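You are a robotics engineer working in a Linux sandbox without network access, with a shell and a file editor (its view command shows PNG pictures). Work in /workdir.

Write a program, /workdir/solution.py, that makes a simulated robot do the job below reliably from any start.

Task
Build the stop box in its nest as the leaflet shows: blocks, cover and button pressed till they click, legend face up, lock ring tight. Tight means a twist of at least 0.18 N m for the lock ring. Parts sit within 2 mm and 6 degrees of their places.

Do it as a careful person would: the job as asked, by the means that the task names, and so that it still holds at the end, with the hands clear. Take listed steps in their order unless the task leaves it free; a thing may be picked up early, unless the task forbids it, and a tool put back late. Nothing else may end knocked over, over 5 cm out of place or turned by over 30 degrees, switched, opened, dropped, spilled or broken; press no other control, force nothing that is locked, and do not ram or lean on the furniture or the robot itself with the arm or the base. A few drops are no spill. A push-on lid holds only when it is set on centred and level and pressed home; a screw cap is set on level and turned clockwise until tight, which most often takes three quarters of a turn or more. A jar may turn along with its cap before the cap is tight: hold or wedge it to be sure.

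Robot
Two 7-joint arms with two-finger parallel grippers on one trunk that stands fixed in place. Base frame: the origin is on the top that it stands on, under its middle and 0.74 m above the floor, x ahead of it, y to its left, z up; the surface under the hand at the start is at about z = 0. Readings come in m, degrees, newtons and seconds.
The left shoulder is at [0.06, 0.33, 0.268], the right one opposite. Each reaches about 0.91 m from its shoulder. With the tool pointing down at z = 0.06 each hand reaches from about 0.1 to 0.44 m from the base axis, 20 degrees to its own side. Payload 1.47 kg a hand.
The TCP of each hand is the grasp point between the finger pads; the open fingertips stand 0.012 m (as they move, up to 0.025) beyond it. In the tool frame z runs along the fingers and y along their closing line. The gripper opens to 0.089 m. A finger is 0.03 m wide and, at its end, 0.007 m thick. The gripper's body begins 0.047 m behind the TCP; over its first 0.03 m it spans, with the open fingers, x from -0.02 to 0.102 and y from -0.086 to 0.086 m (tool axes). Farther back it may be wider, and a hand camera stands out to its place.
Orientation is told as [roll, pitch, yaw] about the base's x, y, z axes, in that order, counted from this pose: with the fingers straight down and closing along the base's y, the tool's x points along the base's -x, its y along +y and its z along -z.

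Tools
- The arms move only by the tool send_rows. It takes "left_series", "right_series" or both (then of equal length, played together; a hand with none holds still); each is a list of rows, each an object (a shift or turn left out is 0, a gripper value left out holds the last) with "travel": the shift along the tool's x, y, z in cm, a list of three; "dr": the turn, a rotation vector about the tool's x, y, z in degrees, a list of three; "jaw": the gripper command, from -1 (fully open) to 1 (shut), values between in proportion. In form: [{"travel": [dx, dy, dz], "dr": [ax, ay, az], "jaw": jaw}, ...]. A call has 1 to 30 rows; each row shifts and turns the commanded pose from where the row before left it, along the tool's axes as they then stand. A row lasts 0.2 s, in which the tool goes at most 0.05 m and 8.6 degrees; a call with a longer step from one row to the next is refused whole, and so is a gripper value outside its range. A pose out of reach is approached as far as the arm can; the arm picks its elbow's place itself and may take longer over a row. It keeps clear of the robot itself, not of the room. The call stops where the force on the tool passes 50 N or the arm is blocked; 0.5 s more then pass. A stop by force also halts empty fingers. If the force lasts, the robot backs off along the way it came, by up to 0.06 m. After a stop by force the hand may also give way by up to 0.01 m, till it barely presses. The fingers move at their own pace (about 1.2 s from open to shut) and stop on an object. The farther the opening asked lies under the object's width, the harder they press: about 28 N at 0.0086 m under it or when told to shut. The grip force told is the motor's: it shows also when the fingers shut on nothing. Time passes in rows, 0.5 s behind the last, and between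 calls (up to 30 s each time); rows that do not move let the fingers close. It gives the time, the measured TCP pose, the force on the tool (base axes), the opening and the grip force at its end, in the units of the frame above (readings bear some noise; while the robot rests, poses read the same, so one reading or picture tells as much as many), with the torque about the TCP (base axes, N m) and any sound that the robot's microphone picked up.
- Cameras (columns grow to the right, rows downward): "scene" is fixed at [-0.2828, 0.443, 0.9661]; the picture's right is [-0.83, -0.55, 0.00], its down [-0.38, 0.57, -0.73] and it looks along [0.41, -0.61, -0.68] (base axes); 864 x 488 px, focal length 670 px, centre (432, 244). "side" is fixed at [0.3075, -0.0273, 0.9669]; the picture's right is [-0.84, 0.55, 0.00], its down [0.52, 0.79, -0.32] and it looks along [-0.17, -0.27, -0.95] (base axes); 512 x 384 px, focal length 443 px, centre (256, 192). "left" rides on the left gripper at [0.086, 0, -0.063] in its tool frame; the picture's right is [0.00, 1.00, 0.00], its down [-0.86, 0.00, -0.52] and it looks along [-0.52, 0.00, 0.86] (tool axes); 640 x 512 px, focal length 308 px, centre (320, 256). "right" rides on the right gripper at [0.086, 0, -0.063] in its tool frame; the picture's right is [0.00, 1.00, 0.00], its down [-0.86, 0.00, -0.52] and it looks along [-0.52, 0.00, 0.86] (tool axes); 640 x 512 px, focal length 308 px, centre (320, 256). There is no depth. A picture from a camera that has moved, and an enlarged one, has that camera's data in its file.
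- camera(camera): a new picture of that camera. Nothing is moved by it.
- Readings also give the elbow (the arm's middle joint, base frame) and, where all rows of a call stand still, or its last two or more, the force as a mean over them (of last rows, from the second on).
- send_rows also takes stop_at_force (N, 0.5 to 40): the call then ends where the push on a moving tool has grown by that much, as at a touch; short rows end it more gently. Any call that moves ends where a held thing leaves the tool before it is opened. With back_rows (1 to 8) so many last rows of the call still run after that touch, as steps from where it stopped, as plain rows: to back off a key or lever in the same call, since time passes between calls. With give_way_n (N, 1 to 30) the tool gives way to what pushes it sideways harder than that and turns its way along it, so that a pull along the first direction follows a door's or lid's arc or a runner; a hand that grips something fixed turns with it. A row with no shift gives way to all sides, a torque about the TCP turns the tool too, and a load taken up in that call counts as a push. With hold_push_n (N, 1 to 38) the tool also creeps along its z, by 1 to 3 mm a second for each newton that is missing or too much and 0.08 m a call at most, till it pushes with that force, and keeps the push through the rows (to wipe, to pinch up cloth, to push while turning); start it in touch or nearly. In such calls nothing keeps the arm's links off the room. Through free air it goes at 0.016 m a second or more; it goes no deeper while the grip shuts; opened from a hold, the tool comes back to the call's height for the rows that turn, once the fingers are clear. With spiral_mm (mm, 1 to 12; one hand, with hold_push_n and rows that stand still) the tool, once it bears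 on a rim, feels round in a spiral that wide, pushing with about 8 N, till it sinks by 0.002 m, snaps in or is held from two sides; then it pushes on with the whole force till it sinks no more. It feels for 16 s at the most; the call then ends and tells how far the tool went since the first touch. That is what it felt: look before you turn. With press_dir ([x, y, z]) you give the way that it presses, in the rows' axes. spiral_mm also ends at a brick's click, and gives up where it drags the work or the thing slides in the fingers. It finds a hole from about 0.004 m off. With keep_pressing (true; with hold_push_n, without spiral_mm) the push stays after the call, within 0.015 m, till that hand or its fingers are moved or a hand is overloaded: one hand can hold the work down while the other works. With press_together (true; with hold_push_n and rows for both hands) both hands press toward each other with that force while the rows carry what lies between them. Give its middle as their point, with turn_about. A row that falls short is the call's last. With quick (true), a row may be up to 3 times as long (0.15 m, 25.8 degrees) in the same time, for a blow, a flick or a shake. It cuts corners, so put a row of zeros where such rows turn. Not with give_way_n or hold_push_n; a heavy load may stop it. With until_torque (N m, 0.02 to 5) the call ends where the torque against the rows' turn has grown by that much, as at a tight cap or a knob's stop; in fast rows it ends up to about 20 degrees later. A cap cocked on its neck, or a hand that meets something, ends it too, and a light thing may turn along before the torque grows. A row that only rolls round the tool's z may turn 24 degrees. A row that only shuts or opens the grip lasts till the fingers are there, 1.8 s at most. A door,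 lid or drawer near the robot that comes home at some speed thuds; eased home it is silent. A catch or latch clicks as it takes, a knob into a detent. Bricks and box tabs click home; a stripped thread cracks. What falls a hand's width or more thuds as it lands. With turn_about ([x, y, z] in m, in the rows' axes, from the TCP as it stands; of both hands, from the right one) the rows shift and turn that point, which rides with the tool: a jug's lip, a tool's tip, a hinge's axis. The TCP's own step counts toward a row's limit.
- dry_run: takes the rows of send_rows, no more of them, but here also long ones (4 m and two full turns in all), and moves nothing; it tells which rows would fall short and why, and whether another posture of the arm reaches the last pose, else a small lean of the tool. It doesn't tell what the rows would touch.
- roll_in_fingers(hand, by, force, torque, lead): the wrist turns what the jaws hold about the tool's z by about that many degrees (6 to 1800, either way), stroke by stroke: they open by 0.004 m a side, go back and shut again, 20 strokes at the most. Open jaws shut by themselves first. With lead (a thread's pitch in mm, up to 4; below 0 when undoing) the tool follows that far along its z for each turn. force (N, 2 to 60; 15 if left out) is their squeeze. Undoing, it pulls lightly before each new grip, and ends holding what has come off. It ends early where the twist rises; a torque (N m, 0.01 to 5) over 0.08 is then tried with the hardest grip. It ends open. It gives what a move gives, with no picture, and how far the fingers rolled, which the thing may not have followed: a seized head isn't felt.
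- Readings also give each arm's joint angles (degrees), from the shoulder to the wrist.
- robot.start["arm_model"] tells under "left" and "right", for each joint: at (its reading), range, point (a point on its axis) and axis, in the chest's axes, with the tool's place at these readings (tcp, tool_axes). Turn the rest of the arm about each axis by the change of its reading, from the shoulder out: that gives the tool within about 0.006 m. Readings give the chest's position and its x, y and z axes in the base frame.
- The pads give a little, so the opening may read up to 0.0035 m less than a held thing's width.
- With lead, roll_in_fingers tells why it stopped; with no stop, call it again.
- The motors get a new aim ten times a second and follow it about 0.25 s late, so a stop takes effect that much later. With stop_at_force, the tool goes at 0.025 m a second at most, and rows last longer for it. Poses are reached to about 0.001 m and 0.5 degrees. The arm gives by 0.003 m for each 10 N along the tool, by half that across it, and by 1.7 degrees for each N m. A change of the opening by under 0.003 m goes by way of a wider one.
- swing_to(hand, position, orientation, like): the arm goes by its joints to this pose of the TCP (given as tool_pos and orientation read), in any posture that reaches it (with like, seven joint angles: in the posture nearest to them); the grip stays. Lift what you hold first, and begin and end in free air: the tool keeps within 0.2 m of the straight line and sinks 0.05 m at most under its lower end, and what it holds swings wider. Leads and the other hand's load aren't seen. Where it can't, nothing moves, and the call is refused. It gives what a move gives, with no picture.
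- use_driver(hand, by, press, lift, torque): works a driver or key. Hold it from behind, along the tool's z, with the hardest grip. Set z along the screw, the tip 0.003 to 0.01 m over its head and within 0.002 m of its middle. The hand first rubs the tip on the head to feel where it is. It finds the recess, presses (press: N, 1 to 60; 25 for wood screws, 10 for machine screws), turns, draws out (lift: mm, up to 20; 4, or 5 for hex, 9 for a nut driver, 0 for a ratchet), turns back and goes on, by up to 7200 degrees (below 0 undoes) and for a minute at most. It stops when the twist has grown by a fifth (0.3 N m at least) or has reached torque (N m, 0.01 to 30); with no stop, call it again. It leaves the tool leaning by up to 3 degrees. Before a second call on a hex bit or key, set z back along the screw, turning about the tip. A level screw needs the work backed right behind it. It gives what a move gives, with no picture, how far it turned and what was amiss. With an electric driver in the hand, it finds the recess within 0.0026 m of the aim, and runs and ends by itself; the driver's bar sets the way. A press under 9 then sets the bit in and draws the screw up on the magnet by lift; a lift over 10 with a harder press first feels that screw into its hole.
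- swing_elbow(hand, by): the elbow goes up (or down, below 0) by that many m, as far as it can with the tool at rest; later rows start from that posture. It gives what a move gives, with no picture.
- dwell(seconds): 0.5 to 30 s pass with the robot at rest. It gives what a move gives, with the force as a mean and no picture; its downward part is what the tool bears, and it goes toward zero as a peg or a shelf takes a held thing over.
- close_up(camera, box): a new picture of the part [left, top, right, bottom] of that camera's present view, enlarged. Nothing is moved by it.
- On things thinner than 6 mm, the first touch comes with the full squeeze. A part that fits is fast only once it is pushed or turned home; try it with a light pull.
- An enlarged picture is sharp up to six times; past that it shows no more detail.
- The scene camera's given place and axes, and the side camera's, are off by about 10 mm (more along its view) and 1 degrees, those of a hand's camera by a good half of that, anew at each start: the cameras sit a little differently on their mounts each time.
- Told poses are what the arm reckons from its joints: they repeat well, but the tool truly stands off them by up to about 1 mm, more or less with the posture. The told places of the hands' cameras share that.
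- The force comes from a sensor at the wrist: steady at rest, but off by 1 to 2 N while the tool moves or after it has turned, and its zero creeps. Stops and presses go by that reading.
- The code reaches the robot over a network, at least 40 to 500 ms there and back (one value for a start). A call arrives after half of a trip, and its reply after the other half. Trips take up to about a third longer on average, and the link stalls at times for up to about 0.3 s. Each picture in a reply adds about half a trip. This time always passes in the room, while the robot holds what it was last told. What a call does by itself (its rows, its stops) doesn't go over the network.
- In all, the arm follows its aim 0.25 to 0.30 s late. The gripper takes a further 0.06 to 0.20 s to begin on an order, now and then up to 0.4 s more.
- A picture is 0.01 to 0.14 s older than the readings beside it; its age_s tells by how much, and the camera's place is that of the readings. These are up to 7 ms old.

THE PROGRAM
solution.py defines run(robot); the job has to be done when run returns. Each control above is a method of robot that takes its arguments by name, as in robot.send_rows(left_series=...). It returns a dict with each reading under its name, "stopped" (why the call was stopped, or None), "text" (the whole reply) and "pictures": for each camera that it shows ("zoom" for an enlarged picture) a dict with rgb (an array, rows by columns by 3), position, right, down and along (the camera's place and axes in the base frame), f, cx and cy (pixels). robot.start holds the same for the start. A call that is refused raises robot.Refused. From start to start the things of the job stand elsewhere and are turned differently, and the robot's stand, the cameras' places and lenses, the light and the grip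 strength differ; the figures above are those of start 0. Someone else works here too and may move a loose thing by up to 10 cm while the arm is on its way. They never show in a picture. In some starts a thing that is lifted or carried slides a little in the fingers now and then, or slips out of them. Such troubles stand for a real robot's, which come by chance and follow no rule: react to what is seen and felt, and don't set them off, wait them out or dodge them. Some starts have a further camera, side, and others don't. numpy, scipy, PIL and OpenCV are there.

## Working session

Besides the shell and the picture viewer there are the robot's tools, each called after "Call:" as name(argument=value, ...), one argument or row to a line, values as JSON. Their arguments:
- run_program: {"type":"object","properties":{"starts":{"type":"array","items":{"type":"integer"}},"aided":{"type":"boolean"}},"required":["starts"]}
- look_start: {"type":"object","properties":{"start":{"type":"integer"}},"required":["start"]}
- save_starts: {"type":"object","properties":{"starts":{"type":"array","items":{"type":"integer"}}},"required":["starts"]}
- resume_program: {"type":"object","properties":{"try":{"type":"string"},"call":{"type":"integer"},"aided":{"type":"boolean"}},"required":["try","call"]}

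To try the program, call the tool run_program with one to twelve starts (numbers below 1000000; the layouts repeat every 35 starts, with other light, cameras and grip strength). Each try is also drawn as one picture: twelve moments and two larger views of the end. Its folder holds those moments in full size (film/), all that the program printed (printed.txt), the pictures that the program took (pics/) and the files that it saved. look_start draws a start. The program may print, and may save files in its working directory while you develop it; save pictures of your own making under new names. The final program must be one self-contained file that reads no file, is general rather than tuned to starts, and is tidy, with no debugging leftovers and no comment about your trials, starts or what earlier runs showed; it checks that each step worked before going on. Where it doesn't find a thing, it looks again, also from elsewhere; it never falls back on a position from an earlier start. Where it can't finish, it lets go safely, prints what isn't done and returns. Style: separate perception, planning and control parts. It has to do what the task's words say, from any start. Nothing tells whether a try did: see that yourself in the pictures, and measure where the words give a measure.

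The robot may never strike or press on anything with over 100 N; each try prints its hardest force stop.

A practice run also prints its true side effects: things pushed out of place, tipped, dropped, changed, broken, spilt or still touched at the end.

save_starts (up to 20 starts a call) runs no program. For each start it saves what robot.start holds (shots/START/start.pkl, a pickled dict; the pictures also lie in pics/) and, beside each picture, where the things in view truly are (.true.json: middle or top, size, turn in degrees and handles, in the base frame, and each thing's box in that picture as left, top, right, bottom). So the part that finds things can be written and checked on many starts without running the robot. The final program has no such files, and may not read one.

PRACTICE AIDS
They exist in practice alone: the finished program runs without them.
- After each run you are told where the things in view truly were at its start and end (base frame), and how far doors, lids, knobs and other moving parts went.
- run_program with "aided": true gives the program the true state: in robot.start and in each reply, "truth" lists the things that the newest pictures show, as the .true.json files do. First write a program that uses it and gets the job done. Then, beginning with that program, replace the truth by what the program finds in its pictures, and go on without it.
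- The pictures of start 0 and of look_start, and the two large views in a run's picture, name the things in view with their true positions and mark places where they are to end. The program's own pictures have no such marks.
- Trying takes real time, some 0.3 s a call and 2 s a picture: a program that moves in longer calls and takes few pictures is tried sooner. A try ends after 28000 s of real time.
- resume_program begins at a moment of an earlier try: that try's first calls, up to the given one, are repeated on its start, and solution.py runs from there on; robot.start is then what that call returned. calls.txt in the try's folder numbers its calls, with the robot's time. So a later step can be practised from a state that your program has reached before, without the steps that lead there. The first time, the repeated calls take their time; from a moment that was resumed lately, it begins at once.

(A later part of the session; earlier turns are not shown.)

Call:
resume_program(
  try="016_start0",
  call=305,
  aided=true,
)

```text
start 0: the program ran to its end; ended at 401 s after 40 calls; force stops 0; side effects: sb button is still touched; picture: runs/017_start0/film.png
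truly, at the start (base frame, m): cable gland middle [0.176, -0.045, 0.01], turned -157.0 degrees; legend plate middle [0.308, -0.06, 0.018], turned -90.0 degrees; stop box cover middle [0.198, -0.572, 0.031], turned 65.0 degrees; lock ring middle [0.346, -0.152, 0.005], turned 32.0 degrees; mushroom button middle [0.166, -0.233, 0.014], turned 140.0 degrees; red contact block middle [0.219, -0.1, 0.022], turned 74.0 degrees; green contact block middle [0.384, -0.247, 0.022], turned 71.0 degrees; red contact block middle [0.422, -0.38, 0.022], turned -62.0 degrees; leaflet middle [0.571, -0.2, 0.133], turned -89.0 degrees; stop box base middle [0.283, -0.365, 0.021], turned -90.0 degrees; worn brake disc middle [0.233, 0.09, 0.008], turned -80.0 degrees; leaflet middle [0.572, 0.295, 0.133], turned -90.0 degrees
truly, at the end (base frame, m): cable gland middle [0.283, -0.41, 0.025], turned -90.0 degrees; legend plate middle [0.284, -0.366, 0.065], turned -91.0 degrees; stop box cover middle [0.284, -0.366, 0.061], turned 90.0 degrees; lock ring middle [0.284, -0.366, 0.071], turned -11.0 degrees; mushroom button middle [0.284, -0.366, 0.093], turned 99.0 degrees; stop box base middle [0.283, -0.365, 0.021], turned -90.0 degrees; joint cover middle [0.273, 0.225, 0.083], turned -90.0 degrees; leaflet middle [0.572, 0.295, 0.133], turned -90.0 degrees; leaflet middle [0.571, -0.2, 0.133], turned -89.0 degrees; worn brake disc middle [0.233, 0.09, 0.008], turned -80.0 degrees
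 99.0, 0, [0.08, 0.108]), ('base', [0.283, -0.365, 0.021], -90.0, 0, [0.006, 0.036])]
pull t 396.1 [ 283.5 -366.2  114.1] [0.1, 0.1, 90.2] err [ 0.  -0.1  0.1] F [-0.2  0.2 -1. ] T [-0.02, -0.03, -0.01] gap 39.2 28.2 J [-9.2, -43.6, 0.1, 172.6, 0.0, 51.1, 80.7] []
     [('plate', [0.284, -0.366, 0.066], -91.0, 0, [0.065, 0.068]), ('cover', [0.283, -0.366, 0.062], 90.0, 0, [0.032, 0.093]), ('ring', [0.283, -0.366, 0.073], -11.0, 0, [0.068, 0.078]), ('button', [0.283, -0.366, 0.095], 99.0, 0, [0.081, 0.109]), ('base', [0.283, -0.365, 0.021], -90.0, 0, [0.006, 0.036])]
pull t 397.0 [ 283.6 -366.3  114.8] [0.1, 0.1, 90.2] err [ 0.1 -0.2 -0.2] F [ 0.   0.  -0.8] T [0.0, -0.01, 0.0] gap 39.2 27.3 J [-9.2, -43.7, 0.1, 172.5, 0.0, 51.3, 80.7] []
     [('plate', [0.284, -0.366, 0.067], -91.0, 0, [0.065, 0.068]), ('cover', [0.283, -0.366, 0.063], 90.0, 0, [0.032, 0.093]), ('ring', [0.283, -0.366, 0.073], -11.0, 0, [0.068, 0.078]), ('button', [0.283, -0.366, 0.095], 99.0, 0, [0.081, 0.109]), ('base', [0.283, -0.365, 0.021], -90.0, 0, [0.006, 0.036])]
pull t 397.8 [ 283.7 -366.3  115.6] [0.1, 0.1, 90.2] err [ 0.2 -0.2 -0.4] F [-0.1 -0.1 -0.7] T [0.03, -0.01, 0.0] gap 39.2 27.5 J [-9.2, -43.8, 0.1, 172.4, 0.0, 51.5, 80.7] []
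     [('plate', [0.284, -0.366, 0.068], -91.0, 0, [0.066, 0.069]), ('cover', [0.283, -0.366, 0.064], 90.0, 0, [0.033, 0.094]), ('ring', [0.283, -0.366, 0.074], -11.0, 0, [0.069, 0.079]), ('button', [0.283, -0.366, 0.096], 99.0, 0, [0.082, 0.11]), ('base', [0.283, -0.365, 0.021], -90.0, 0, [0.006, 0.036])]
pull t 398.7 [ 283.8 -366.2  116.8] [0.1, 0.1, 90.2] err [ 0.3 -0.1 -0.2] F [ 0.1  0.1 -0.6] T [0.01, 0.0, 0.0] gap 39.2 27.7 J [-9.2, -44.0, 0.1, 172.3, 0.0, 51.8, 80.7] []
     [('plate', [0.284, -0.366, 0.069], -91.0, 0, [0.067, 0.07]), ('cover', [0.283, -0.366, 0.065], 90.0, 0, [0.034, 0.096]), ('ring', [0.283, -0.366, 0.075], -11.0, 0, [0.07, 0.08]), ('button', [0.283, -0.366, 0.097], 99.0, 0, [0.083, 0.111]), ('base', [0.283, -0.365, 0.021], -90.0, 0, [0.006, 0.036])]
down t 400.6 [ 284.  -366.2  112.6] [0.2, 0.1, 90.2] err [ 0.5 -0.1  1.6] F [-0.5  0.1  2.5] T [0.01, 0.06, 0.0] gap 39.2 28.0 J [-9.2, -43.1, 0.2, 172.6, 0.0, 50.6, 80.7] []
     [('plate', [0.284, -0.366, 0.065], -91.0, 0, [0.063, 0.066]), ('cover', [0.284, -0.366, 0.061], 90.0, 0, [0.03, 0.091]), ('ring', [0.284, -0.366, 0.071], -11.0, 0, [0.066, 0.076]), ('button', [0.284, -0.366, 0.093], 99.0, 0, [0.079, 0.107]), ('base', [0.283, -0.365, 0.021], -90.0, 0, [0.006, 0.036])]
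```

```bash
cd /workdir; cat runs/017_start0/printed.txt | sed "s/err \[[^]]*\]//; s/J \[[^]]*\]//; s/('plate[^)]*), //; s/('ring[^)]*), //;" | cut -c1-260
```

```text
swing True t 375.1 [ 283.7 -365.7  159.6] [0.2, 0.1, 90.2]  F [-0.5  0.  -0.1] T [0.0, -0.05, 0.0] gap 0.0 22.0  []
down t 375.9 [ 284.  -365.8  139.3] [0.2, 0.1, 90.2]  F [0.  0.  0.3] T [0.01, 0.0, 0.01] gap 0.0 22.5  []
touch t 378.6 [ 284.  -365.9  130.7] [0.1, 0.1, 90.2]  F [0.  0.1 0.2] T [0.0, 0.0, 0.02] gap 0.0 21.9  ["stopped in row 11 (right hand): the force on the tool changed by as much as was asked; the commanded pose now lies on the row's line, as far along as the 
     [('cover', [0.284, -0.366, 0.06], 90.0, 0, [0.029, 0.09]), ('button', [0.284, -0.366, 0.092], 99.0, 0, [0.078, 0.106]), ('base', [0.283, -0.365, 0.021], -90.0, 0, [0.006, 0.036])]
push3 t 380.0 [ 284.2 -366.   130.7] [0.2, 0.1, 90.2]  F [-1.5  0.3  2.8] T [0.01, 0.02, 0.0] gap 0.0 21.9  []
     [('cover', [0.284, -0.366, 0.06], 90.0, 0, [0.029, 0.09]), ('button', [0.284, -0.366, 0.092], 99.0, 0, [0.078, 0.106]), ('base', [0.283, -0.365, 0.021], -90.0, 0, [0.006, 0.036])]
push6 t 381.5 [ 284.2 -366.2  130.7] [0.1, 0.0, 90.3]  F [-0.8  2.2  4.9] T [0.04, 0.06, 0.01] gap 0.0 21.9  []
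     [('cover', [0.284, -0.366, 0.06], 90.0, 0, [0.029, 0.09]), ('button', [0.284, -0.366, 0.092], 99.0, 0, [0.078, 0.106]), ('base', [0.283, -0.365, 0.021], -90.0, 0, [0.006, 0.036])]
push10 t 383.0 [ 284.5 -366.1  130.7] [0.2, 0.1, 90.2]  F [-4.4  1.5 10.2] T [0.0, 0.1, 0.0] gap 0.0 21.7  []
     [('cover', [0.284, -0.366, 0.06], 90.0, 0, [0.029, 0.09]), ('button', [0.284, -0.366, 0.092], 99.0, 0, [0.078, 0.106]), ('base', [0.283, -0.365, 0.021], -90.0, 0, [0.006, 0.036])]
push15 t 384.4 [ 284.5 -366.   130.6] [0.1, 0.1, 90.2]  F [-5.5  0.3 14.1] T [0.06, 0.17, 0.0] gap 0.0 22.0  []
     [('cover', [0.284, -0.366, 0.059], 90.0, 0, [0.029, 0.09]), ('button', [0.284, -0.366, 0.092], 99.0, 0, [0.078, 0.106]), ('base', [0.283, -0.365, 0.021], -90.0, 0, [0.006, 0.036])]
push20 t 385.9 [ 284.5 -366.   130.6] [0.1, 0.1, 90.2]  F [-7.2  1.  18.7] T [0.0, 0.2, 0.0] gap 0.0 22.4  []
     [('cover', [0.284, -0.366, 0.059], 90.0, 0, [0.029, 0.09]), ('button', [0.284, -0.366, 0.092], 99.0, 0, [0.078, 0.106]), ('base', [0.283, -0.365, 0.021], -90.0, 0, [0.006, 0.036])]
push30 t 387.4 [ 285.7 -365.9  130.9] [0.1, 0.1, 90.2]  F [-12.4   2.   31. ] T [0.1, 0.34, -0.01] gap 0.0 22.3  []
     [('cover', [0.284, -0.366, 0.06], 90.0, 1, [0.029, 0.091]), ('button', [0.285, -0.366, 0.092], 99.0, 1, [0.078, 0.107]), ('base', [0.284, -0.365, 0.021], -90.0, 1, [0.006, 0.037])]
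lift t 388.4 [ 283.6 -365.6  167.4] [0.0, 0.1, 90.2]  F [-0.1 -0.2  0.1] T [0.04, -0.02, 0.0] gap 0.0 22.5  []
     [('cover', [0.284, -0.366, 0.06], 90.0, 0, [0.029, 0.09]), ('button', [0.284, -0.366, 0.092], 99.0, 0, [0.078, 0.106]), ('base', [0.283, -0.365, 0.021], -90.0, 0, [0.006, 0.036])]
swing True t 391.1 [ 284.1 -365.8  160.3] [0.1, 0.1, 90.2]  F [-0.2  0.  -0.1] T [0.0, -0.05, 0.02] gap 60.5 0.1  []
down t 392.1 [ 283.5 -366.5  111.6] [0.2, 0.1, 90.2]  F [0.  0.2 0.4] T [-0.03, 0.0, 0.02] gap 60.5 0.0  []
shut t 393.5 [ 283.8 -366.2  111.5] [0.1, 0.1, 90.2]  F [0.3 0.4 0.5] T [0.0, -0.01, -0.01] gap 39.2 28.1  []
     [('cover', [0.283, -0.366, 0.06], 90.0, 0, [0.029, 0.09]), ('button', [0.283, -0.366, 0.092], 99.0, 0, [0.078, 0.106]), ('base', [0.283, -0.365, 0.021], -90.0, 0, [0.006, 0.036])]
pull t 394.4 [ 283.4 -366.2  112. ] [0.2, 0.1, 90.2]  F [0.  0.3 0.3] T [-0.03, 0.0, -0.01] gap 39.2 27.7  []
     [('cover', [0.283, -0.366, 0.06], 90.0, 0, [0.029, 0.091]), ('button', [0.283, -0.366, 0.093], 99.0, 0, [0.079, 0.107]), ('base', [0.283, -0.365, 0.021], -90.0, 0, [0.006, 0.036])]
pull t 395.2 [ 283.4 -366.2  113.3] [0.2, 0.1, 90.2]  F [-0.1  0.1 -0.1] T [-0.01, -0.02, 0.0] gap 39.2 27.3  []
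     [('cover', [0.283, -0.366, 0.061], 90.0, 0, [0.031, 0.092]), ('button', [0.283, -0.366, 0.094], 99.0, 0, [0.08, 0.108]), ('base', [0.283, -0.365, 0.021], -90.0, 0, [0.006, 0.036])]
pull t 396.1 [ 283.5 -366.2  114.1] [0.1, 0.1, 90.2]  F [-0.2  0.2 -1. ] T [-0.02, -0.03, -0.01] gap 39.2 28.2  []
     [('cover', [0.283, -0.366, 0.062], 90.0, 0, [0.032, 0.093]), ('button', [0.283, -0.366, 0.095], 99.0, 0, [0.081, 0.109]), ('base', [0.283, -0.365, 0.021], -90.0, 0, [0.006, 0.036])]
pull t 397.0 [ 283.6 -366.3  114.8] [0.1, 0.1, 90.2]  F [ 0.   0.  -0.8] T [0.0, -0.01, 0.0] gap 39.2 27.3  []
     [('cover', [0.283, -0.366, 0.063], 90.0, 0, [0.032, 0.093]), ('button', [0.283, -0.366, 0.095], 99.0, 0, [0.081, 0.109]), ('base', [0.283, -0.365, 0.021], -90.0, 0, [0.006, 0.036])]
pull t 397.8 [ 283.7 -366.3  115.6] [0.1, 0.1, 90.2]  F [-0.1 -0.1 -0.7] T [0.03, -0.01, 0.0] gap 39.2 27.5  []
     [('cover', [0.283, -0.366, 0.064], 90.0, 0, [0.033, 0.094]), ('button', [0.283, -0.366, 0.096], 99.0, 0, [0.082, 0.11]), ('base', [0.283, -0.365, 0.021], -90.0, 0, [0.006, 0.036])]
pull t 398.7 [ 283.8 -366.2  116.8] [0.1, 0.1, 90.2]  F [ 0.1  0.1 -0.6] T [0.01, 0.0, 0.0] gap 39.2 27.7  []
     [('cover', [0.283, -0.366, 0.065], 90.0, 0, [0.034, 0.096]), ('button', [0.283, -0.366, 0.097], 99.0, 0, [0.083, 0.111]), ('base', [0.283, -0.365, 0.021], -90.0, 0, [0.006, 0.036])]
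down t 400.6 [ 284.  -366.2  112.6] [0.2, 0.1, 90.2]  F [-0.5  0.1  2.5] T [0.01, 0.06, 0.0] gap 39.2 28.0  []
     [('cover', [0.284, -0.366, 0.061], 90.0, 0, [0.03, 0.091]), ('button', [0.284, -0.366, 0.093], 99.0, 0, [0.079, 0.107]), ('base', [0.283, -0.365, 0.021], -90.0, 0, [0.006, 0.036])]
```

```bash
cd /workdir && ls -la . src dev runs && cat src/00_head.py src/10_shapes.py
```

```text
.:
total 68
drwxr-xr-x 10 agent agent  4096 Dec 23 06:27 .
drwxr-xr-x 22 root  root   4096 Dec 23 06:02 ..
drwxr-xr-x  2 agent agent  4096 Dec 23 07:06 __pycache__
drwxr-xr-x  2 agent agent  4096 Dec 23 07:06 dev
drwxr-xr-x  2 agent agent  4096 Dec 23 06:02 pics
drwxr-xr-x 17 agent agent  4096 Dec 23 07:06 runs
drwxr-xr-x 37 agent agent  4096 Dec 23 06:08 shots
-rw-r--r--  1 agent agent 27482 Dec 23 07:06 solution.py
drwxr-xr-x  2 agent agent  4096 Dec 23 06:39 src
drwxr-xr-x  3 agent agent  4096 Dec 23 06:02 start0
drwxr-xr-x  2 agent agent  4096 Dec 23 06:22 tmp

dev:
total 116
drwxr-xr-x  2 agent agent 4096 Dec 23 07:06 .
drwxr-xr-x 10 agent agent 4096 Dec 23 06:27 ..
-rw-r--r--  1 agent agent  408 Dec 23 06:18 P0.pkl
-rw-r--r--  1 agent agent  415 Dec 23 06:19 P1.pkl
-rwxr-xr-x  1 agent agent  116 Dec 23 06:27 build.sh
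-rw-r--r--  1 agent agent  850 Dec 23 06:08 common.py
-rw-r--r--  1 agent agent  713 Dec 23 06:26 devlib.py
-rw-r--r--  1 agent agent 2659 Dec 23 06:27 e1.py
-rw-r--r--  1 agent agent  764 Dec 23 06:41 e2.py
-rw-r--r--  1 agent agent 1322 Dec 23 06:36 e3.py
-rw-r--r--  1 agent agent 3132 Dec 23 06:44 e4.py
-rw-r--r--  1 agent agent  773 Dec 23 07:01 e5.py
-rw-r--r--  1 agent agent 1857 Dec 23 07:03 e6.py
-rw-r--r--  1 agent agent  671 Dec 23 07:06 e7.py
-rw-r--r--  1 agent agent 4018 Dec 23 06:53 exp_common.py
-rw-r--r--  1 agent agent 3948 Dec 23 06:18 fit0.py
-rw-r--r--  1 agent agent  726 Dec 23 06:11 kin.py
-rw-r--r--  1 agent agent 1367 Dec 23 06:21 lay.py
-rw-r--r--  1 agent agent 2033 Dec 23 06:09 lib0.py
-rw-r--r--  1 agent agent 1895 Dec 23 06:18 m1.py
-rw-r--r--  1 agent agent 1661 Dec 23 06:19 m2.py
-rw-r--r--  1 agent agent 1300 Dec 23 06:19 m3.py
-rw-r--r--  1 agent agent  542 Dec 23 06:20 m4.py
-rw-r--r--  1 agent agent 1120 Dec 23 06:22 m5.py
-rw-r--r--  1 agent agent 1057 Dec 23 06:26 m6.py
-rw-r--r--  1 agent agent  567 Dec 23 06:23 mnt.py
-rw-r--r--  1 agent agent  892 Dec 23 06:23 mnt2.py
-rw-r--r--  1 agent agent  214 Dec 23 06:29 show.py
-rw-r--r--  1 agent agent  628 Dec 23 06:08 summ.py

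runs:
total 68
drwxr-xr-x 17 agent agent 4096 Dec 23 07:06 .
drwxr-xr-x 10 agent agent 4096 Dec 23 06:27 ..
drwxr-xr-x  4 agent agent 4096 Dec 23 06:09 003_start0
drwxr-xr-x  4 agent agent 4096 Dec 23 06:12 004_start0
drwxr-xr-x  4 agent agent 4096 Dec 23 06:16 005_start0
drwxr-xr-x  4 agent agent 4096 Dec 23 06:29 006_start0
drwxr-xr-x  4 agent agent 4096 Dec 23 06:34 007_start0
drwxr-xr-x  4 agent agent 4096 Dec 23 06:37 008_start0
drwxr-xr-x  4 agent agent 4096 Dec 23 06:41 009_start0
drwxr-xr-x  4 agent agent 4096 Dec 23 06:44 010_start0
drwxr-xr-x  4 agent agent 4096 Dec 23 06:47 011_start0
drwxr-xr-x  4 agent agent 4096 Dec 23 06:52 012_start0
drwxr-xr-x  4 agent agent 4096 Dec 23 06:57 013_start0
drwxr-xr-x  4 agent agent 4096 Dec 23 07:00 014_start0
drwxr-xr-x  4 agent agent 4096 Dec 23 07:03 015_start0
drwxr-xr-x  4 agent agent 4096 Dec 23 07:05 016_start0
drwxr-xr-x  4 agent agent 4096 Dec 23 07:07 017_start0

src:
total 40
drwxr-xr-x  2 agent agent 4096 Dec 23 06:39 .
drwxr-xr-x 10 agent agent 4096 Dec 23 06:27 ..
-rw-r--r--  1 agent agent 2777 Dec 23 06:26 00_head.py
-rw-r--r--  1 agent agent 5997 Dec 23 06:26 10_shapes.py
-rw-r--r--  1 agent agent 6537 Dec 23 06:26 20_view.py
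-rw-r--r--  1 agent agent 2450 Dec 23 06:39 40_chain.py
-rw-r--r--  1 agent agent 5032 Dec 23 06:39 50_arm.py
"""Builds the emergency stop box in its nest.

Lengths are in mm and angles in degrees; only the class Arm speaks the robot's units.
A pose is a 4 x 4 matrix, in the base frame unless its name says otherwise.
"""
from dataclasses import dataclass

import cv2
import numpy as np
from scipy import ndimage
from scipy.optimize import least_squares
from scipy.spatial import ConvexHull
from scipy.spatial.transform import Rotation


# ======================================================================================
# Geometry
# ======================================================================================

def shift(x=0.0, y=0.0, z=0.0):
    pose = np.eye(4)
    pose[:3, 3] = x, y, z
    return pose


def turn(x=0.0, y=0.0, z=0.0):
    """The turn given by a rotation vector."""
    pose = np.eye(4)
    pose[:3, :3] = cv2.Rodrigues(np.radians([x, y, z]))[0]
    return pose


def motion(vector):
    """A shift followed by a turn, from six numbers."""
    return shift(*vector[:3]) @ turn(*vector[3:6])


def inverse(pose):
    back = np.eye(4)
    back[:3, :3] = pose[:3, :3].T
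    back[:3, 3] = -pose[:3, :3].T @ pose[:3, 3]
    return back


def moved(pose, points):
    return np.asarray(points, float) @ pose[:3, :3].T + pose[:3, 3]


def turn_between(first, second):
    """The rotation vector from one pose to another, in the axes of the first."""
    return Rotation.from_matrix(first[:3, :3].T @ second[:3, :3]).as_rotvec(degrees=True)


def angle_between(first, second):
    return np.linalg.norm(turn_between(first, second))


def distance(first, second):
    return np.linalg.norm(first[:3, 3] - second[:3, 3])


def blend(first, second, share):
    between = first @ turn(*turn_between(first, second) * share)
    between[:3, 3] += (second[:3, 3] - first[:3, 3]) * share
    return between


def heading(pose):
    return np.degrees(np.arctan2(pose[1, 0], pose[0, 0]))


def lean(pose):
    """How far a pose's z axis is from straight up."""
    return np.degrees(np.arccos(np.clip(pose[2, 2], -1, 1)))


def wrap(angle, period=360):
    return (angle + period / 2) % period - period / 2


def box(xs, ys, zs, chamfer=0.0):
    """The corners of a box, given by its two limits along each axis."""
    corners = np.array([(x, y, z) for x in xs for y in ys for z in zs], float)
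    if not chamfer:
        return corners
    inward = np.sign(corners.mean(0) - corners) * chamfer
    return np.vstack([corners + inward * (1 - axis) for axis in np.eye(3)])


def lathe(*profile, sides=48):
    """The corners of a body round the z axis, from (radius, height) pairs."""
    angles = np.linspace(0, 2 * np.pi, sides, endpoint=False)
    return np.array([(r * np.cos(a), r * np.sin(a), z) for r, z in profile for a in angles])


POINT_DOWN = turn(y=180)

# ======================================================================================
# Shapes of the parts and of the hand
# ======================================================================================

class Solid:
    """A union of convex pieces that tells which of its edges an eye sees.

    Blank pieces hide edges but have none of their own. Marks are further edges, each a closed or
    open line of points with the direction that it faces.
    """

    def __init__(self, pieces, blanks=(), marks=(), creases=False, spacing=1.5):
        self.pieces = list(pieces) + list(blanks)
        self.corners = np.vstack(self.pieces)
        self.middle = (self.corners.min(0) + self.corners.max(0)) / 2
        self.radius = np.linalg.norm(self.corners - self.middle, axis=1).max()
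        hulls = [ConvexHull(piece) for piece in self.pieces]
        self.planes = [np.unique(hull.equations.round(6), axis=0) for hull in hulls]
        lines = [line for hull in hulls[:len(pieces)] for line in self._hull_edges(hull, creases)]
        for points, facing in marks:
            points = np.asarray(points, float)
            lines += [(a, b, facing, facing, True) for a, b in zip(points, points[1:])]
        samples = []
        for a, b, left, right, sharp in lines:
            length = np.linalg.norm(b - a)
            count = int(round(length / spacing + 0.2))
            samples += [np.r_[a + (b - a) * (i + 0.5) / count, (b - a) / length, left, right, sharp]
                        for i in range(count)]
        self.samples = np.array(samples).reshape(-1, 13)

    @staticmethod
    def _hull_edges(hull, creases):
        for face, neighbours in enumerate(hull.neighbors):
            for other in neighbours[neighbours > face]:
                left, right = hull.equations[[face, other], :3]
                if left @ right < 0.9999:
                    a, b = hull.points[np.intersect1d(hull.simplices[face], hull.simplices[other])]
                    yield a, b, left, right, creases and left @ right < 0.6

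    def crossed(self, points, eye):
        """For each line of sight: whether the solid lies before the point, and whether behind it."""
        before, behind = np.zeros((2, len(points)), bool)
        for planes in self.planes:
            height = points @ planes[:, :3].T + planes[:, 3] + 0.05
            slope = (eye - points) @ planes[:, :3].T + 1e-12
            reach = -height / slope
            enter = np.where(slope < 0, reach, -np.inf).max(1)
            leave = np.where(slope > 0, reach, np.inf).min(1)
            before |= (enter < leave) & (leave > 0)
            behind |= (enter < leave) & (leave <= 0)
        return before, behind

    def edges(self, eye):
        """Points on the visible edges, their directions, their outward normals, which are outline."""
        points, along, left, right = (self.samples[:, i:i + 3] for i in (0, 3, 6, 9))
        sight = eye - points
        sight /= np.linalg.norm(sight, axis=1, keepdims=True)
        faces = np.stack([(left * sight).sum(1), (right * sight).sum(1)])
        contour = faces.prod(0) < 0
        chosen = np.flatnonzero(contour | (faces.min(0) > 0.15) & (self.samples[:, 12] > 0))
        before, behind = self.crossed(points[chosen], eye)
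        chosen, behind = chosen[~before], behind[~before]
        return points[chosen], along[chosen], (left + right)[chosen], contour[chosen] & ~behind


UP = (0, 0, 1)


def circle(radius, height):
    points = lathe((radius, height))
    return np.vstack([points, points[:1]])


def along_x(points):
    return moved(turn(y=90), points)


def rim_marks():
    """The base's rim where it has no slot, outside and inside, each facing away from its wall."""
    marks = []
    for angle in (90, 180, 270):
        wall = turn(z=angle)
        marks.append((moved(wall, [(34, -31, 36), (34, 31, 36)]), moved(wall, (-1, 0, 0))))
        marks.append((moved(wall, [(31, -29, 36), (31, 29, 36)]), moved(wall, (1, 0, 0))))
    return marks


# Each part stands on z = 0 of its own frame. The base's frame lies on the table under its middle,
# with x toward the slot; the gland's lies under its groove, with x toward its nose.
BLOCK = Solid([box((-6, 6), (-17, 17), (0, 40), 0.8)], blanks=[box((-2.5, 2.5), (-4, 4), (39, 44))])
GLAND = Solid([box((-4.7, -1.7), (-13, 13), (0, 20.6)), box((1.7, 4.7), (-13, 13), (0, 20.6)),
               along_x(lathe((11.55, 4.7), (11.55, 20.7), sides=6) @ turn(z=30)[:3, :3]) + (0, 0, 10.3),
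               along_x(lathe((8.5, 20.7), (8.5, 25.7), (4.5, 28.7), sides=32)) + (0, 0, 10.3)],
              blanks=[box((-1.8, 1.8), (-9.7, 9.7), (0, 20.6))], creases=True)
COVER = Solid([box((-34, 34), (-34, 34), (6, 32), 1.0), lathe((11, 32), (11, 46), (10, 47), sides=32)],
              blanks=[lathe((5, 47), (5, 61), sides=12)])
LEGEND = Solid([lathe((28.4, 0), (29, 0.6), (29, 2.4), (28.4, 3), sides=72)])
RING = Solid([lathe((16.1, 0), (16.1, 10))], marks=[(circle(12.6, 10), UP)], creases=True)
BUTTON = Solid([lathe((20, 12), (20, 21), (15, 26), (8, 27.7), (2, 28), sides=64),
                lathe((10, 0), (10, 12), sides=32)])
NEST = Solid([box((-54, 54), (-54, 54), (0, 6), 1.0)], blanks=[box((-34, 34), (-34, 34), (6, 36))], spacing=4)
BASE = Solid([], blanks=[box((-34, 34), (-34, 34), (6, 35))], marks=rim_marks(), spacing=2)

FULL_GAP = 88.7
CAMERA_MOUNT = shift(86, 0, -63) @ turn(y=-31.16) @ turn(z=90)


def fingertip(gap):
    """How far the fingertips stand beyond the TCP: they swing on links of 55 mm."""
    return 11.0 - 42.04 + np.sqrt(55 ** 2 - (35.47 - (FULL_GAP - gap) / 2) ** 2)


def fingers(gap):
    """The two fingers in the tool's frame."""
    tip, inner = fingertip(gap), gap / 2
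    one = [box((-14.5, 14.5), (inner, inner + 6), (tip - 37, tip)),
           box((-16, 16), (inner + 5, inner + 12), (tip - 45, tip - 16)),
           box((-18, 18), (inner + 3, inner + 24), (tip - 80, tip - 38))]
    return Solid([], blanks=one + [piece * (1, -1, 1) for piece in one])
```

```bash
cd /workdir && cat src/20_view.py src/40_chain.py src/50_arm.py
```

```text
# ======================================================================================
# Perception: pictures, and fitting shapes to their edges
# ======================================================================================

BRIGHTNESS = np.full((1, 3), 0.577, np.float32)
HUE = np.array([(1, -1, 0), (0.5, 0.5, -1), (0.12, 0.12, 0.12)], np.float32)


class View:
    """A picture from a hand's camera, with the pose of the tool and the gap of the fingers."""

    def __init__(self, picture, tool, gap, camera):
        self.rgb = np.asarray(picture["rgb"])
        self.smooth = cv2.GaussianBlur(self.rgb.astype(np.float32), (0, 0), 1.0)
        self.size = np.array(self.rgb.shape[1::-1])
        self.focal = picture["f"]
        self.centre = np.array([picture["cx"], picture["cy"]]) - 0.5
        self.tool, self.gap, self.camera = tool, gap, camera
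        self.fingers = fingers(gap)

    @property
    def pose(self):
        return self.tool @ self.camera.mount

    def pixels(self, in_camera):
        return self.centre + self.focal * in_camera[..., :2] / np.maximum(in_camera[..., 2:], 1.0)

    def project(self, points):
        return self.pixels(moved(inverse(self.pose), points))

    def on_level(self, pixels, height):
        """Where the lines of sight through pixels meet a level plane."""
        flat = (np.asarray(pixels, float) - self.centre) / self.focal
        rays = np.concatenate([flat, np.ones_like(flat[..., :1])], -1) @ self.pose[:3, :3].T
        return self.pose[:3, 3] + rays * (height - self.pose[2, 3]) / np.minimum(rays[..., 2:], -1e-6)

    def scale(self, point):
        """Pixels to a millimetre at a point."""
        return self.focal / max(moved(inverse(self.pose), point)[2], 1.0)

    def inside(self, pixels, margin=3):
        return ((pixels >= margin) & (pixels < self.size - margin)).all(-1)

    def edges(self, solid, pose, screens=()):
        """The edges of a solid that this view shows; screens are (solid, pose) pairs that hide."""
        eye = self.pose[:3, 3]
        points, along, outward, outline = solid.edges(moved(inverse(pose), eye))
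        world = moved(pose, points)
        pixels = self.project(world)
        seen = self.inside(pixels)
        for screen, place in [(self.fingers, self.tool), *screens]:
            back = inverse(place)
            seen &= ~screen.crossed(moved(back, world), moved(back, eye))[0]
        step = self.project(moved(pose, points + 0.1 * along)) - pixels
        normals = step[:, ::-1] * (1, -1) / (np.linalg.norm(step, axis=1, keepdims=True) + 1e-9)
        away = self.project(moved(pose, points + 0.1 * outward)) - pixels
        normals *= np.where((normals * away).sum(1) < 0, -1, 1)[:, None]
        return Edges(points[seen], pixels[seen], normals[seen], outline[seen], seen.mean() if len(seen) else 0)


@dataclass
class Edges:
    points: np.ndarray
    pixels: np.ndarray
    normals: np.ndarray
    outline: np.ndarray
    share_seen: float


def sample(image, pixels):
    flat = pixels.reshape(len(pixels), -1, 2).astype(np.float32)
    values = cv2.remap(image, flat[..., 0], flat[..., 1], cv2.INTER_LINEAR, borderMode=cv2.BORDER_REPLICATE)
    return values.reshape(pixels.shape[:-1] + image.shape[2:])


def edge_strengths(view, edges, offsets, channels):
    """The change of colour across each edge, at these offsets along its normal."""
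    steps = np.r_[offsets[0] - 1, offsets[0] - 0.5, offsets, offsets[-1] + 0.5, offsets[-1] + 1]
    across = edges.normals[:, None, None] * steps[:, None, None]
    beside = edges.normals[:, None, None, ::-1] * (1, -1) * np.array([-2.0, 0, 2])[:, None]
    profile = sample(view.smooth, edges.pixels[:, None, None] + across + beside).mean(2) @ channels.T
    return np.linalg.norm(profile[:, 4:] - profile[:, :-4], axis=2)


def find_edges(view, edges, reach, channels):
    """The offset of the clearest edge within reach pixels of each expected one, and whether there is one."""
    offsets = np.arange(-np.ceil(reach) - 1, np.ceil(reach) + 1.1, 0.5)
    strength = edge_strengths(view, edges, offsets, channels)
    peak = (strength[:, 1:-1] >= strength[:, :-2]) & (strength[:, 1:-1] >= strength[:, 2:])
    best = (peak * strength[:, 1:-1] * np.exp(-(offsets[1:-1] / (reach + 1)) ** 2)).argmax(1)
    rows = np.arange(len(best))
    before, top, after = (strength[rows, best + i] for i in range(3))
    fraction = np.clip(0.5 * (before - after) / (before - 2 * top + after - 1e-9), -0.5, 0.5)
    return offsets[best + 1] + 0.5 * fraction, peak[rows, best] & (top > 4)


@dataclass
class Sight:
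    """A solid in a view; place gives its pose in the camera's frame from the unknowns of a fit."""
    view: View
    solid: Solid
    place: object
    channels: np.ndarray
    screens: tuple = ()


def fit_edges(sights, spread, reaches, start=None):
    """Finds the unknowns that lay the solids' edges on those of the pictures.

    spread is how far each unknown is expected from zero, reaches how far (mm) edges are sought in each
    round. Returns the unknowns and, for each sight, the share of its edges that were met.
    """
    spread = np.asarray(spread, float)
    unknowns = np.zeros(len(spread)) if start is None else np.array(start, float)

    def measure(sight, reach):
        pose = sight.view.pose @ sight.place(unknowns)
        edges = sight.view.edges(sight.solid, pose, sight.screens)
        if len(edges.points) < 8:
            return None
        scale = sight.view.scale(moved(pose, sight.solid.middle))
        offsets, found = find_edges(sight.view, edges, reach * scale, sight.channels)
        return sight, edges, offsets, found, scale

    def misses(values, targets, tolerance):
        soft = []
        for sight, edges, offsets, found, scale in targets:
            pixels = sight.view.pixels(moved(sight.place(values), edges.points))
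            miss = (((pixels - edges.pixels) * edges.normals).sum(1) - offsets)[found] / scale / tolerance
            soft.append(0.5 * np.sign(miss) * np.sqrt(np.log1p(miss ** 2)))
        return np.concatenate(soft + [values / spread])

    for reach in reaches:
        targets = [target for target in (measure(sight, reach) for sight in sights) if target]
        unknowns = least_squares(misses, unknowns, args=(targets, max(reach / 3, 0.15)), max_nfev=12).x
    shares = []
    for sight in sights:
        target = measure(sight, 0.6)
        shares.append(np.mean(target[3] & (np.abs(target[2]) < 0.35 * target[4] + 0.5)) if target else 0.0)
    return unknowns, shares


# ======================================================================================
# Planning: postures of an arm
# ======================================================================================

class Chain:
    """The seven joints of an arm."""

    def __init__(self, model, chest):
        self.rest = np.array(model["at"])
        self.limits = np.array(model["range"]) + (3, -3)
        self.points = moved(chest, np.multiply(model["point"], 1000))
        self.axes = np.array(model["axis"]) @ chest[:3, :3].T
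        self.axes /= np.linalg.norm(self.axes, axis=1, keepdims=True)
        tool = shift(*np.multiply(model["tcp"], 1000))
        tool[:3, :3] = Rotation.from_matrix(np.transpose(model["tool_axes"])).as_matrix()
        self.tool = chest @ tool
        self.foot = self.points[0, :2]

    def forward(self, joints):
        """The tool's pose, and a point on each joint's axis with its direction."""
        frame, points, axes = np.eye(4), [], []
        for point, axis, angle in zip(self.points, self.axes, joints - self.rest):
            points.append(moved(frame, point))
            axes.append(frame[:3, :3] @ axis)
            step = turn(*axis * angle)
            step[:3, 3] = point - step[:3, :3] @ point
            frame = frame @ step
        return frame @ self.tool, np.array(points), np.array(axes)

    def bearing(self, pose):
        x, y = pose[:2, 3] - self.foot
        return np.degrees(np.arctan2(y, x))

    def posture(self, goal):
        """The joint angles for a pose, with the elbow on top; None if there are none."""
        sense, bearing = np.sign(self.axes[0, 2]), self.bearing(goal)
        joints = np.array([sense * bearing, 0, 0, 130, 0, 50, sense * wrap(bearing - heading(goal))])
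        upright = 0.01 * np.eye(7)[[2, 4]]
        for _ in range(25):
            tool, points, axes = self.forward(joints)
            miss = np.r_[(goal[:3, 3] - tool[:3, 3]) / 4, tool[:3, :3] @ turn_between(tool, goal)]
            slopes = np.vstack([np.radians(np.cross(axes, tool[:3, 3] - points)).T / 4, axes.T])
            step = np.linalg.lstsq(np.vstack([slopes, upright]), np.r_[miss, -upright @ joints], rcond=None)[0]
            before = joints
            joints = np.clip(joints + step / max(1, np.abs(step).max() / 30), *self.limits.T)
            if np.abs(joints - before).max() < 0.05:
                break
        return joints if np.linalg.norm(miss) < 0.3 else None
# ======================================================================================
# Control: one arm with its gripper and camera
# ======================================================================================

class Arm:
    """Speaks to the robot for one arm, and keeps track of the pose that it was last told."""

    def __init__(self, robot, side, readings):
        self.robot, self.side, self.readings = robot, side, readings
        chest = shift(*np.multiply(robot.start["chest position"], 1000))
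        chest[:3, :3] = np.transpose(robot.start["chest axes"])
        self.chain = Chain(robot.start["arm_model"][side], chest)
        self.mount = CAMERA_MOUNT
        self.aim = self.pose
        self.drifts = []

    def reading(self, name):
        return self.readings[f"{self.side}_{name}"]

    @property
    def pose(self):
        pose = shift(*np.multiply(self.reading("tool_pos"), 1000))
        pose[:3, :3] = Rotation.from_euler("xyz", self.reading("orientation"), degrees=True).as_matrix()
        return pose @ POINT_DOWN

    @property
    def gap(self):
        return self.reading("finger_gap") * 1000

    @property
    def force(self):
        return np.array(self.reading("contact_force"))

    def call(self, control, **arguments):
        reply = getattr(self.robot, control)(**arguments)
        self.readings.update(reply)
        return reply

    def rows(self, poses, step=40.0, swing=8.0):
        """Rows that lead from the aim through these poses, each within a step and a swing."""
        rows, here = [], self.aim
        for goal in poses:
            count = int(np.ceil(max(distance(here, goal) / step, angle_between(here, goal) / swing, 1e-6)))
            start = here
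            for i in range(count):
                there = blend(start, goal, (i + 1) / count)
                rows.append({"travel": (moved(inverse(here), there[:3, 3]) / 10).tolist(),
                             "dr": turn_between(here, there).tolist()})
                here = there
        return rows

    def send(self, rows, **options):
        return self.call("send_rows", **{f"{self.side}_series": rows}, **options)

    def follow(self, poses, step=40.0, swing=8.0, gap=None, **options):
        """Moves through poses and tells whether the last one was reached."""
        rows = self.rows(poses, step, swing)
        if gap is not None:
            rows[0]["jaw"] = self.jaw(gap)
        for first in range(0, len(rows), 30):
            reply = self.send(rows[first:first + 30], **options)
            if reply["stopped"]:
                break
        reached = not reply["stopped"] and distance(self.pose, poses[-1]) < 2.5 \
            and angle_between(self.pose, poses[-1]) < 2
        self.aim = poses[-1] if reached else self.pose
        return reached

    def swing(self, pose, joints):
        """Goes to a pose by the joints and tells whether it got there."""
        angles = Rotation.from_matrix((pose @ POINT_DOWN)[:3, :3]).as_euler("xyz", degrees=True)
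        try:
            self.call("swing_to", hand=self.side, position=(pose[:3, 3] / 1000).tolist(),
                      orientation=angles.tolist(), like=joints.tolist())
        except self.robot.Refused:
            return False
        return self.arrived(pose)

    def arrived(self, pose):
        there = distance(self.pose, pose) < 2.5 and angle_between(self.pose, pose) < 2
        self.aim = pose if there else self.pose
        return there

    @staticmethod
    def jaw(gap):
        return float(np.clip(1 - 2 * gap / FULL_GAP, -1, 1))

    def set_gap(self, gap):
        self.send([{"jaw": self.jaw(gap)}])

    def look(self, around=None, radius=0.0):
        """A picture from the hand's camera: its whole view, or enlarged round a point."""
        if around is None:
            picture = self.call("camera", camera=self.side)["pictures"][self.side]
        else:
            picture = self.call("close_up", camera=self.side, box=self.frame(around, radius))["pictures"]["zoom"]
        left, _, right = np.linalg.svd(np.column_stack([picture[axis] for axis in ("right", "down", "along")]))
        camera = shift(*np.multiply(picture["position"], 1000))
        camera[:3, :3] = left @ right
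        tool = camera @ inverse(CAMERA_MOUNT)
        self.drifts.append(self.pose[:3, 3] - tool[:3, 3])
        tool[:3, 3] += np.median(self.drifts, axis=0)
        return View(picture, tool, self.gap, self)

    def frame(self, point, radius):
        """The box of the camera's view that holds a ball."""
        told = self.robot.start["pictures"][self.side]
        size = np.array(told["rgb"].shape[1::-1])
        x, y, depth = moved(inverse(self.pose @ self.mount), point)
        depth = max(depth, 30.0)
        half = np.minimum(size / size[1] * told["f"] * radius / depth, size / 2)
        middle = np.clip((told["cx"] + told["f"] * x / depth, told["cy"] + told["f"] * y / depth), half, size - half)
        return [int(round(limit)) for limit in (*(middle - half), *(middle + half))]
```

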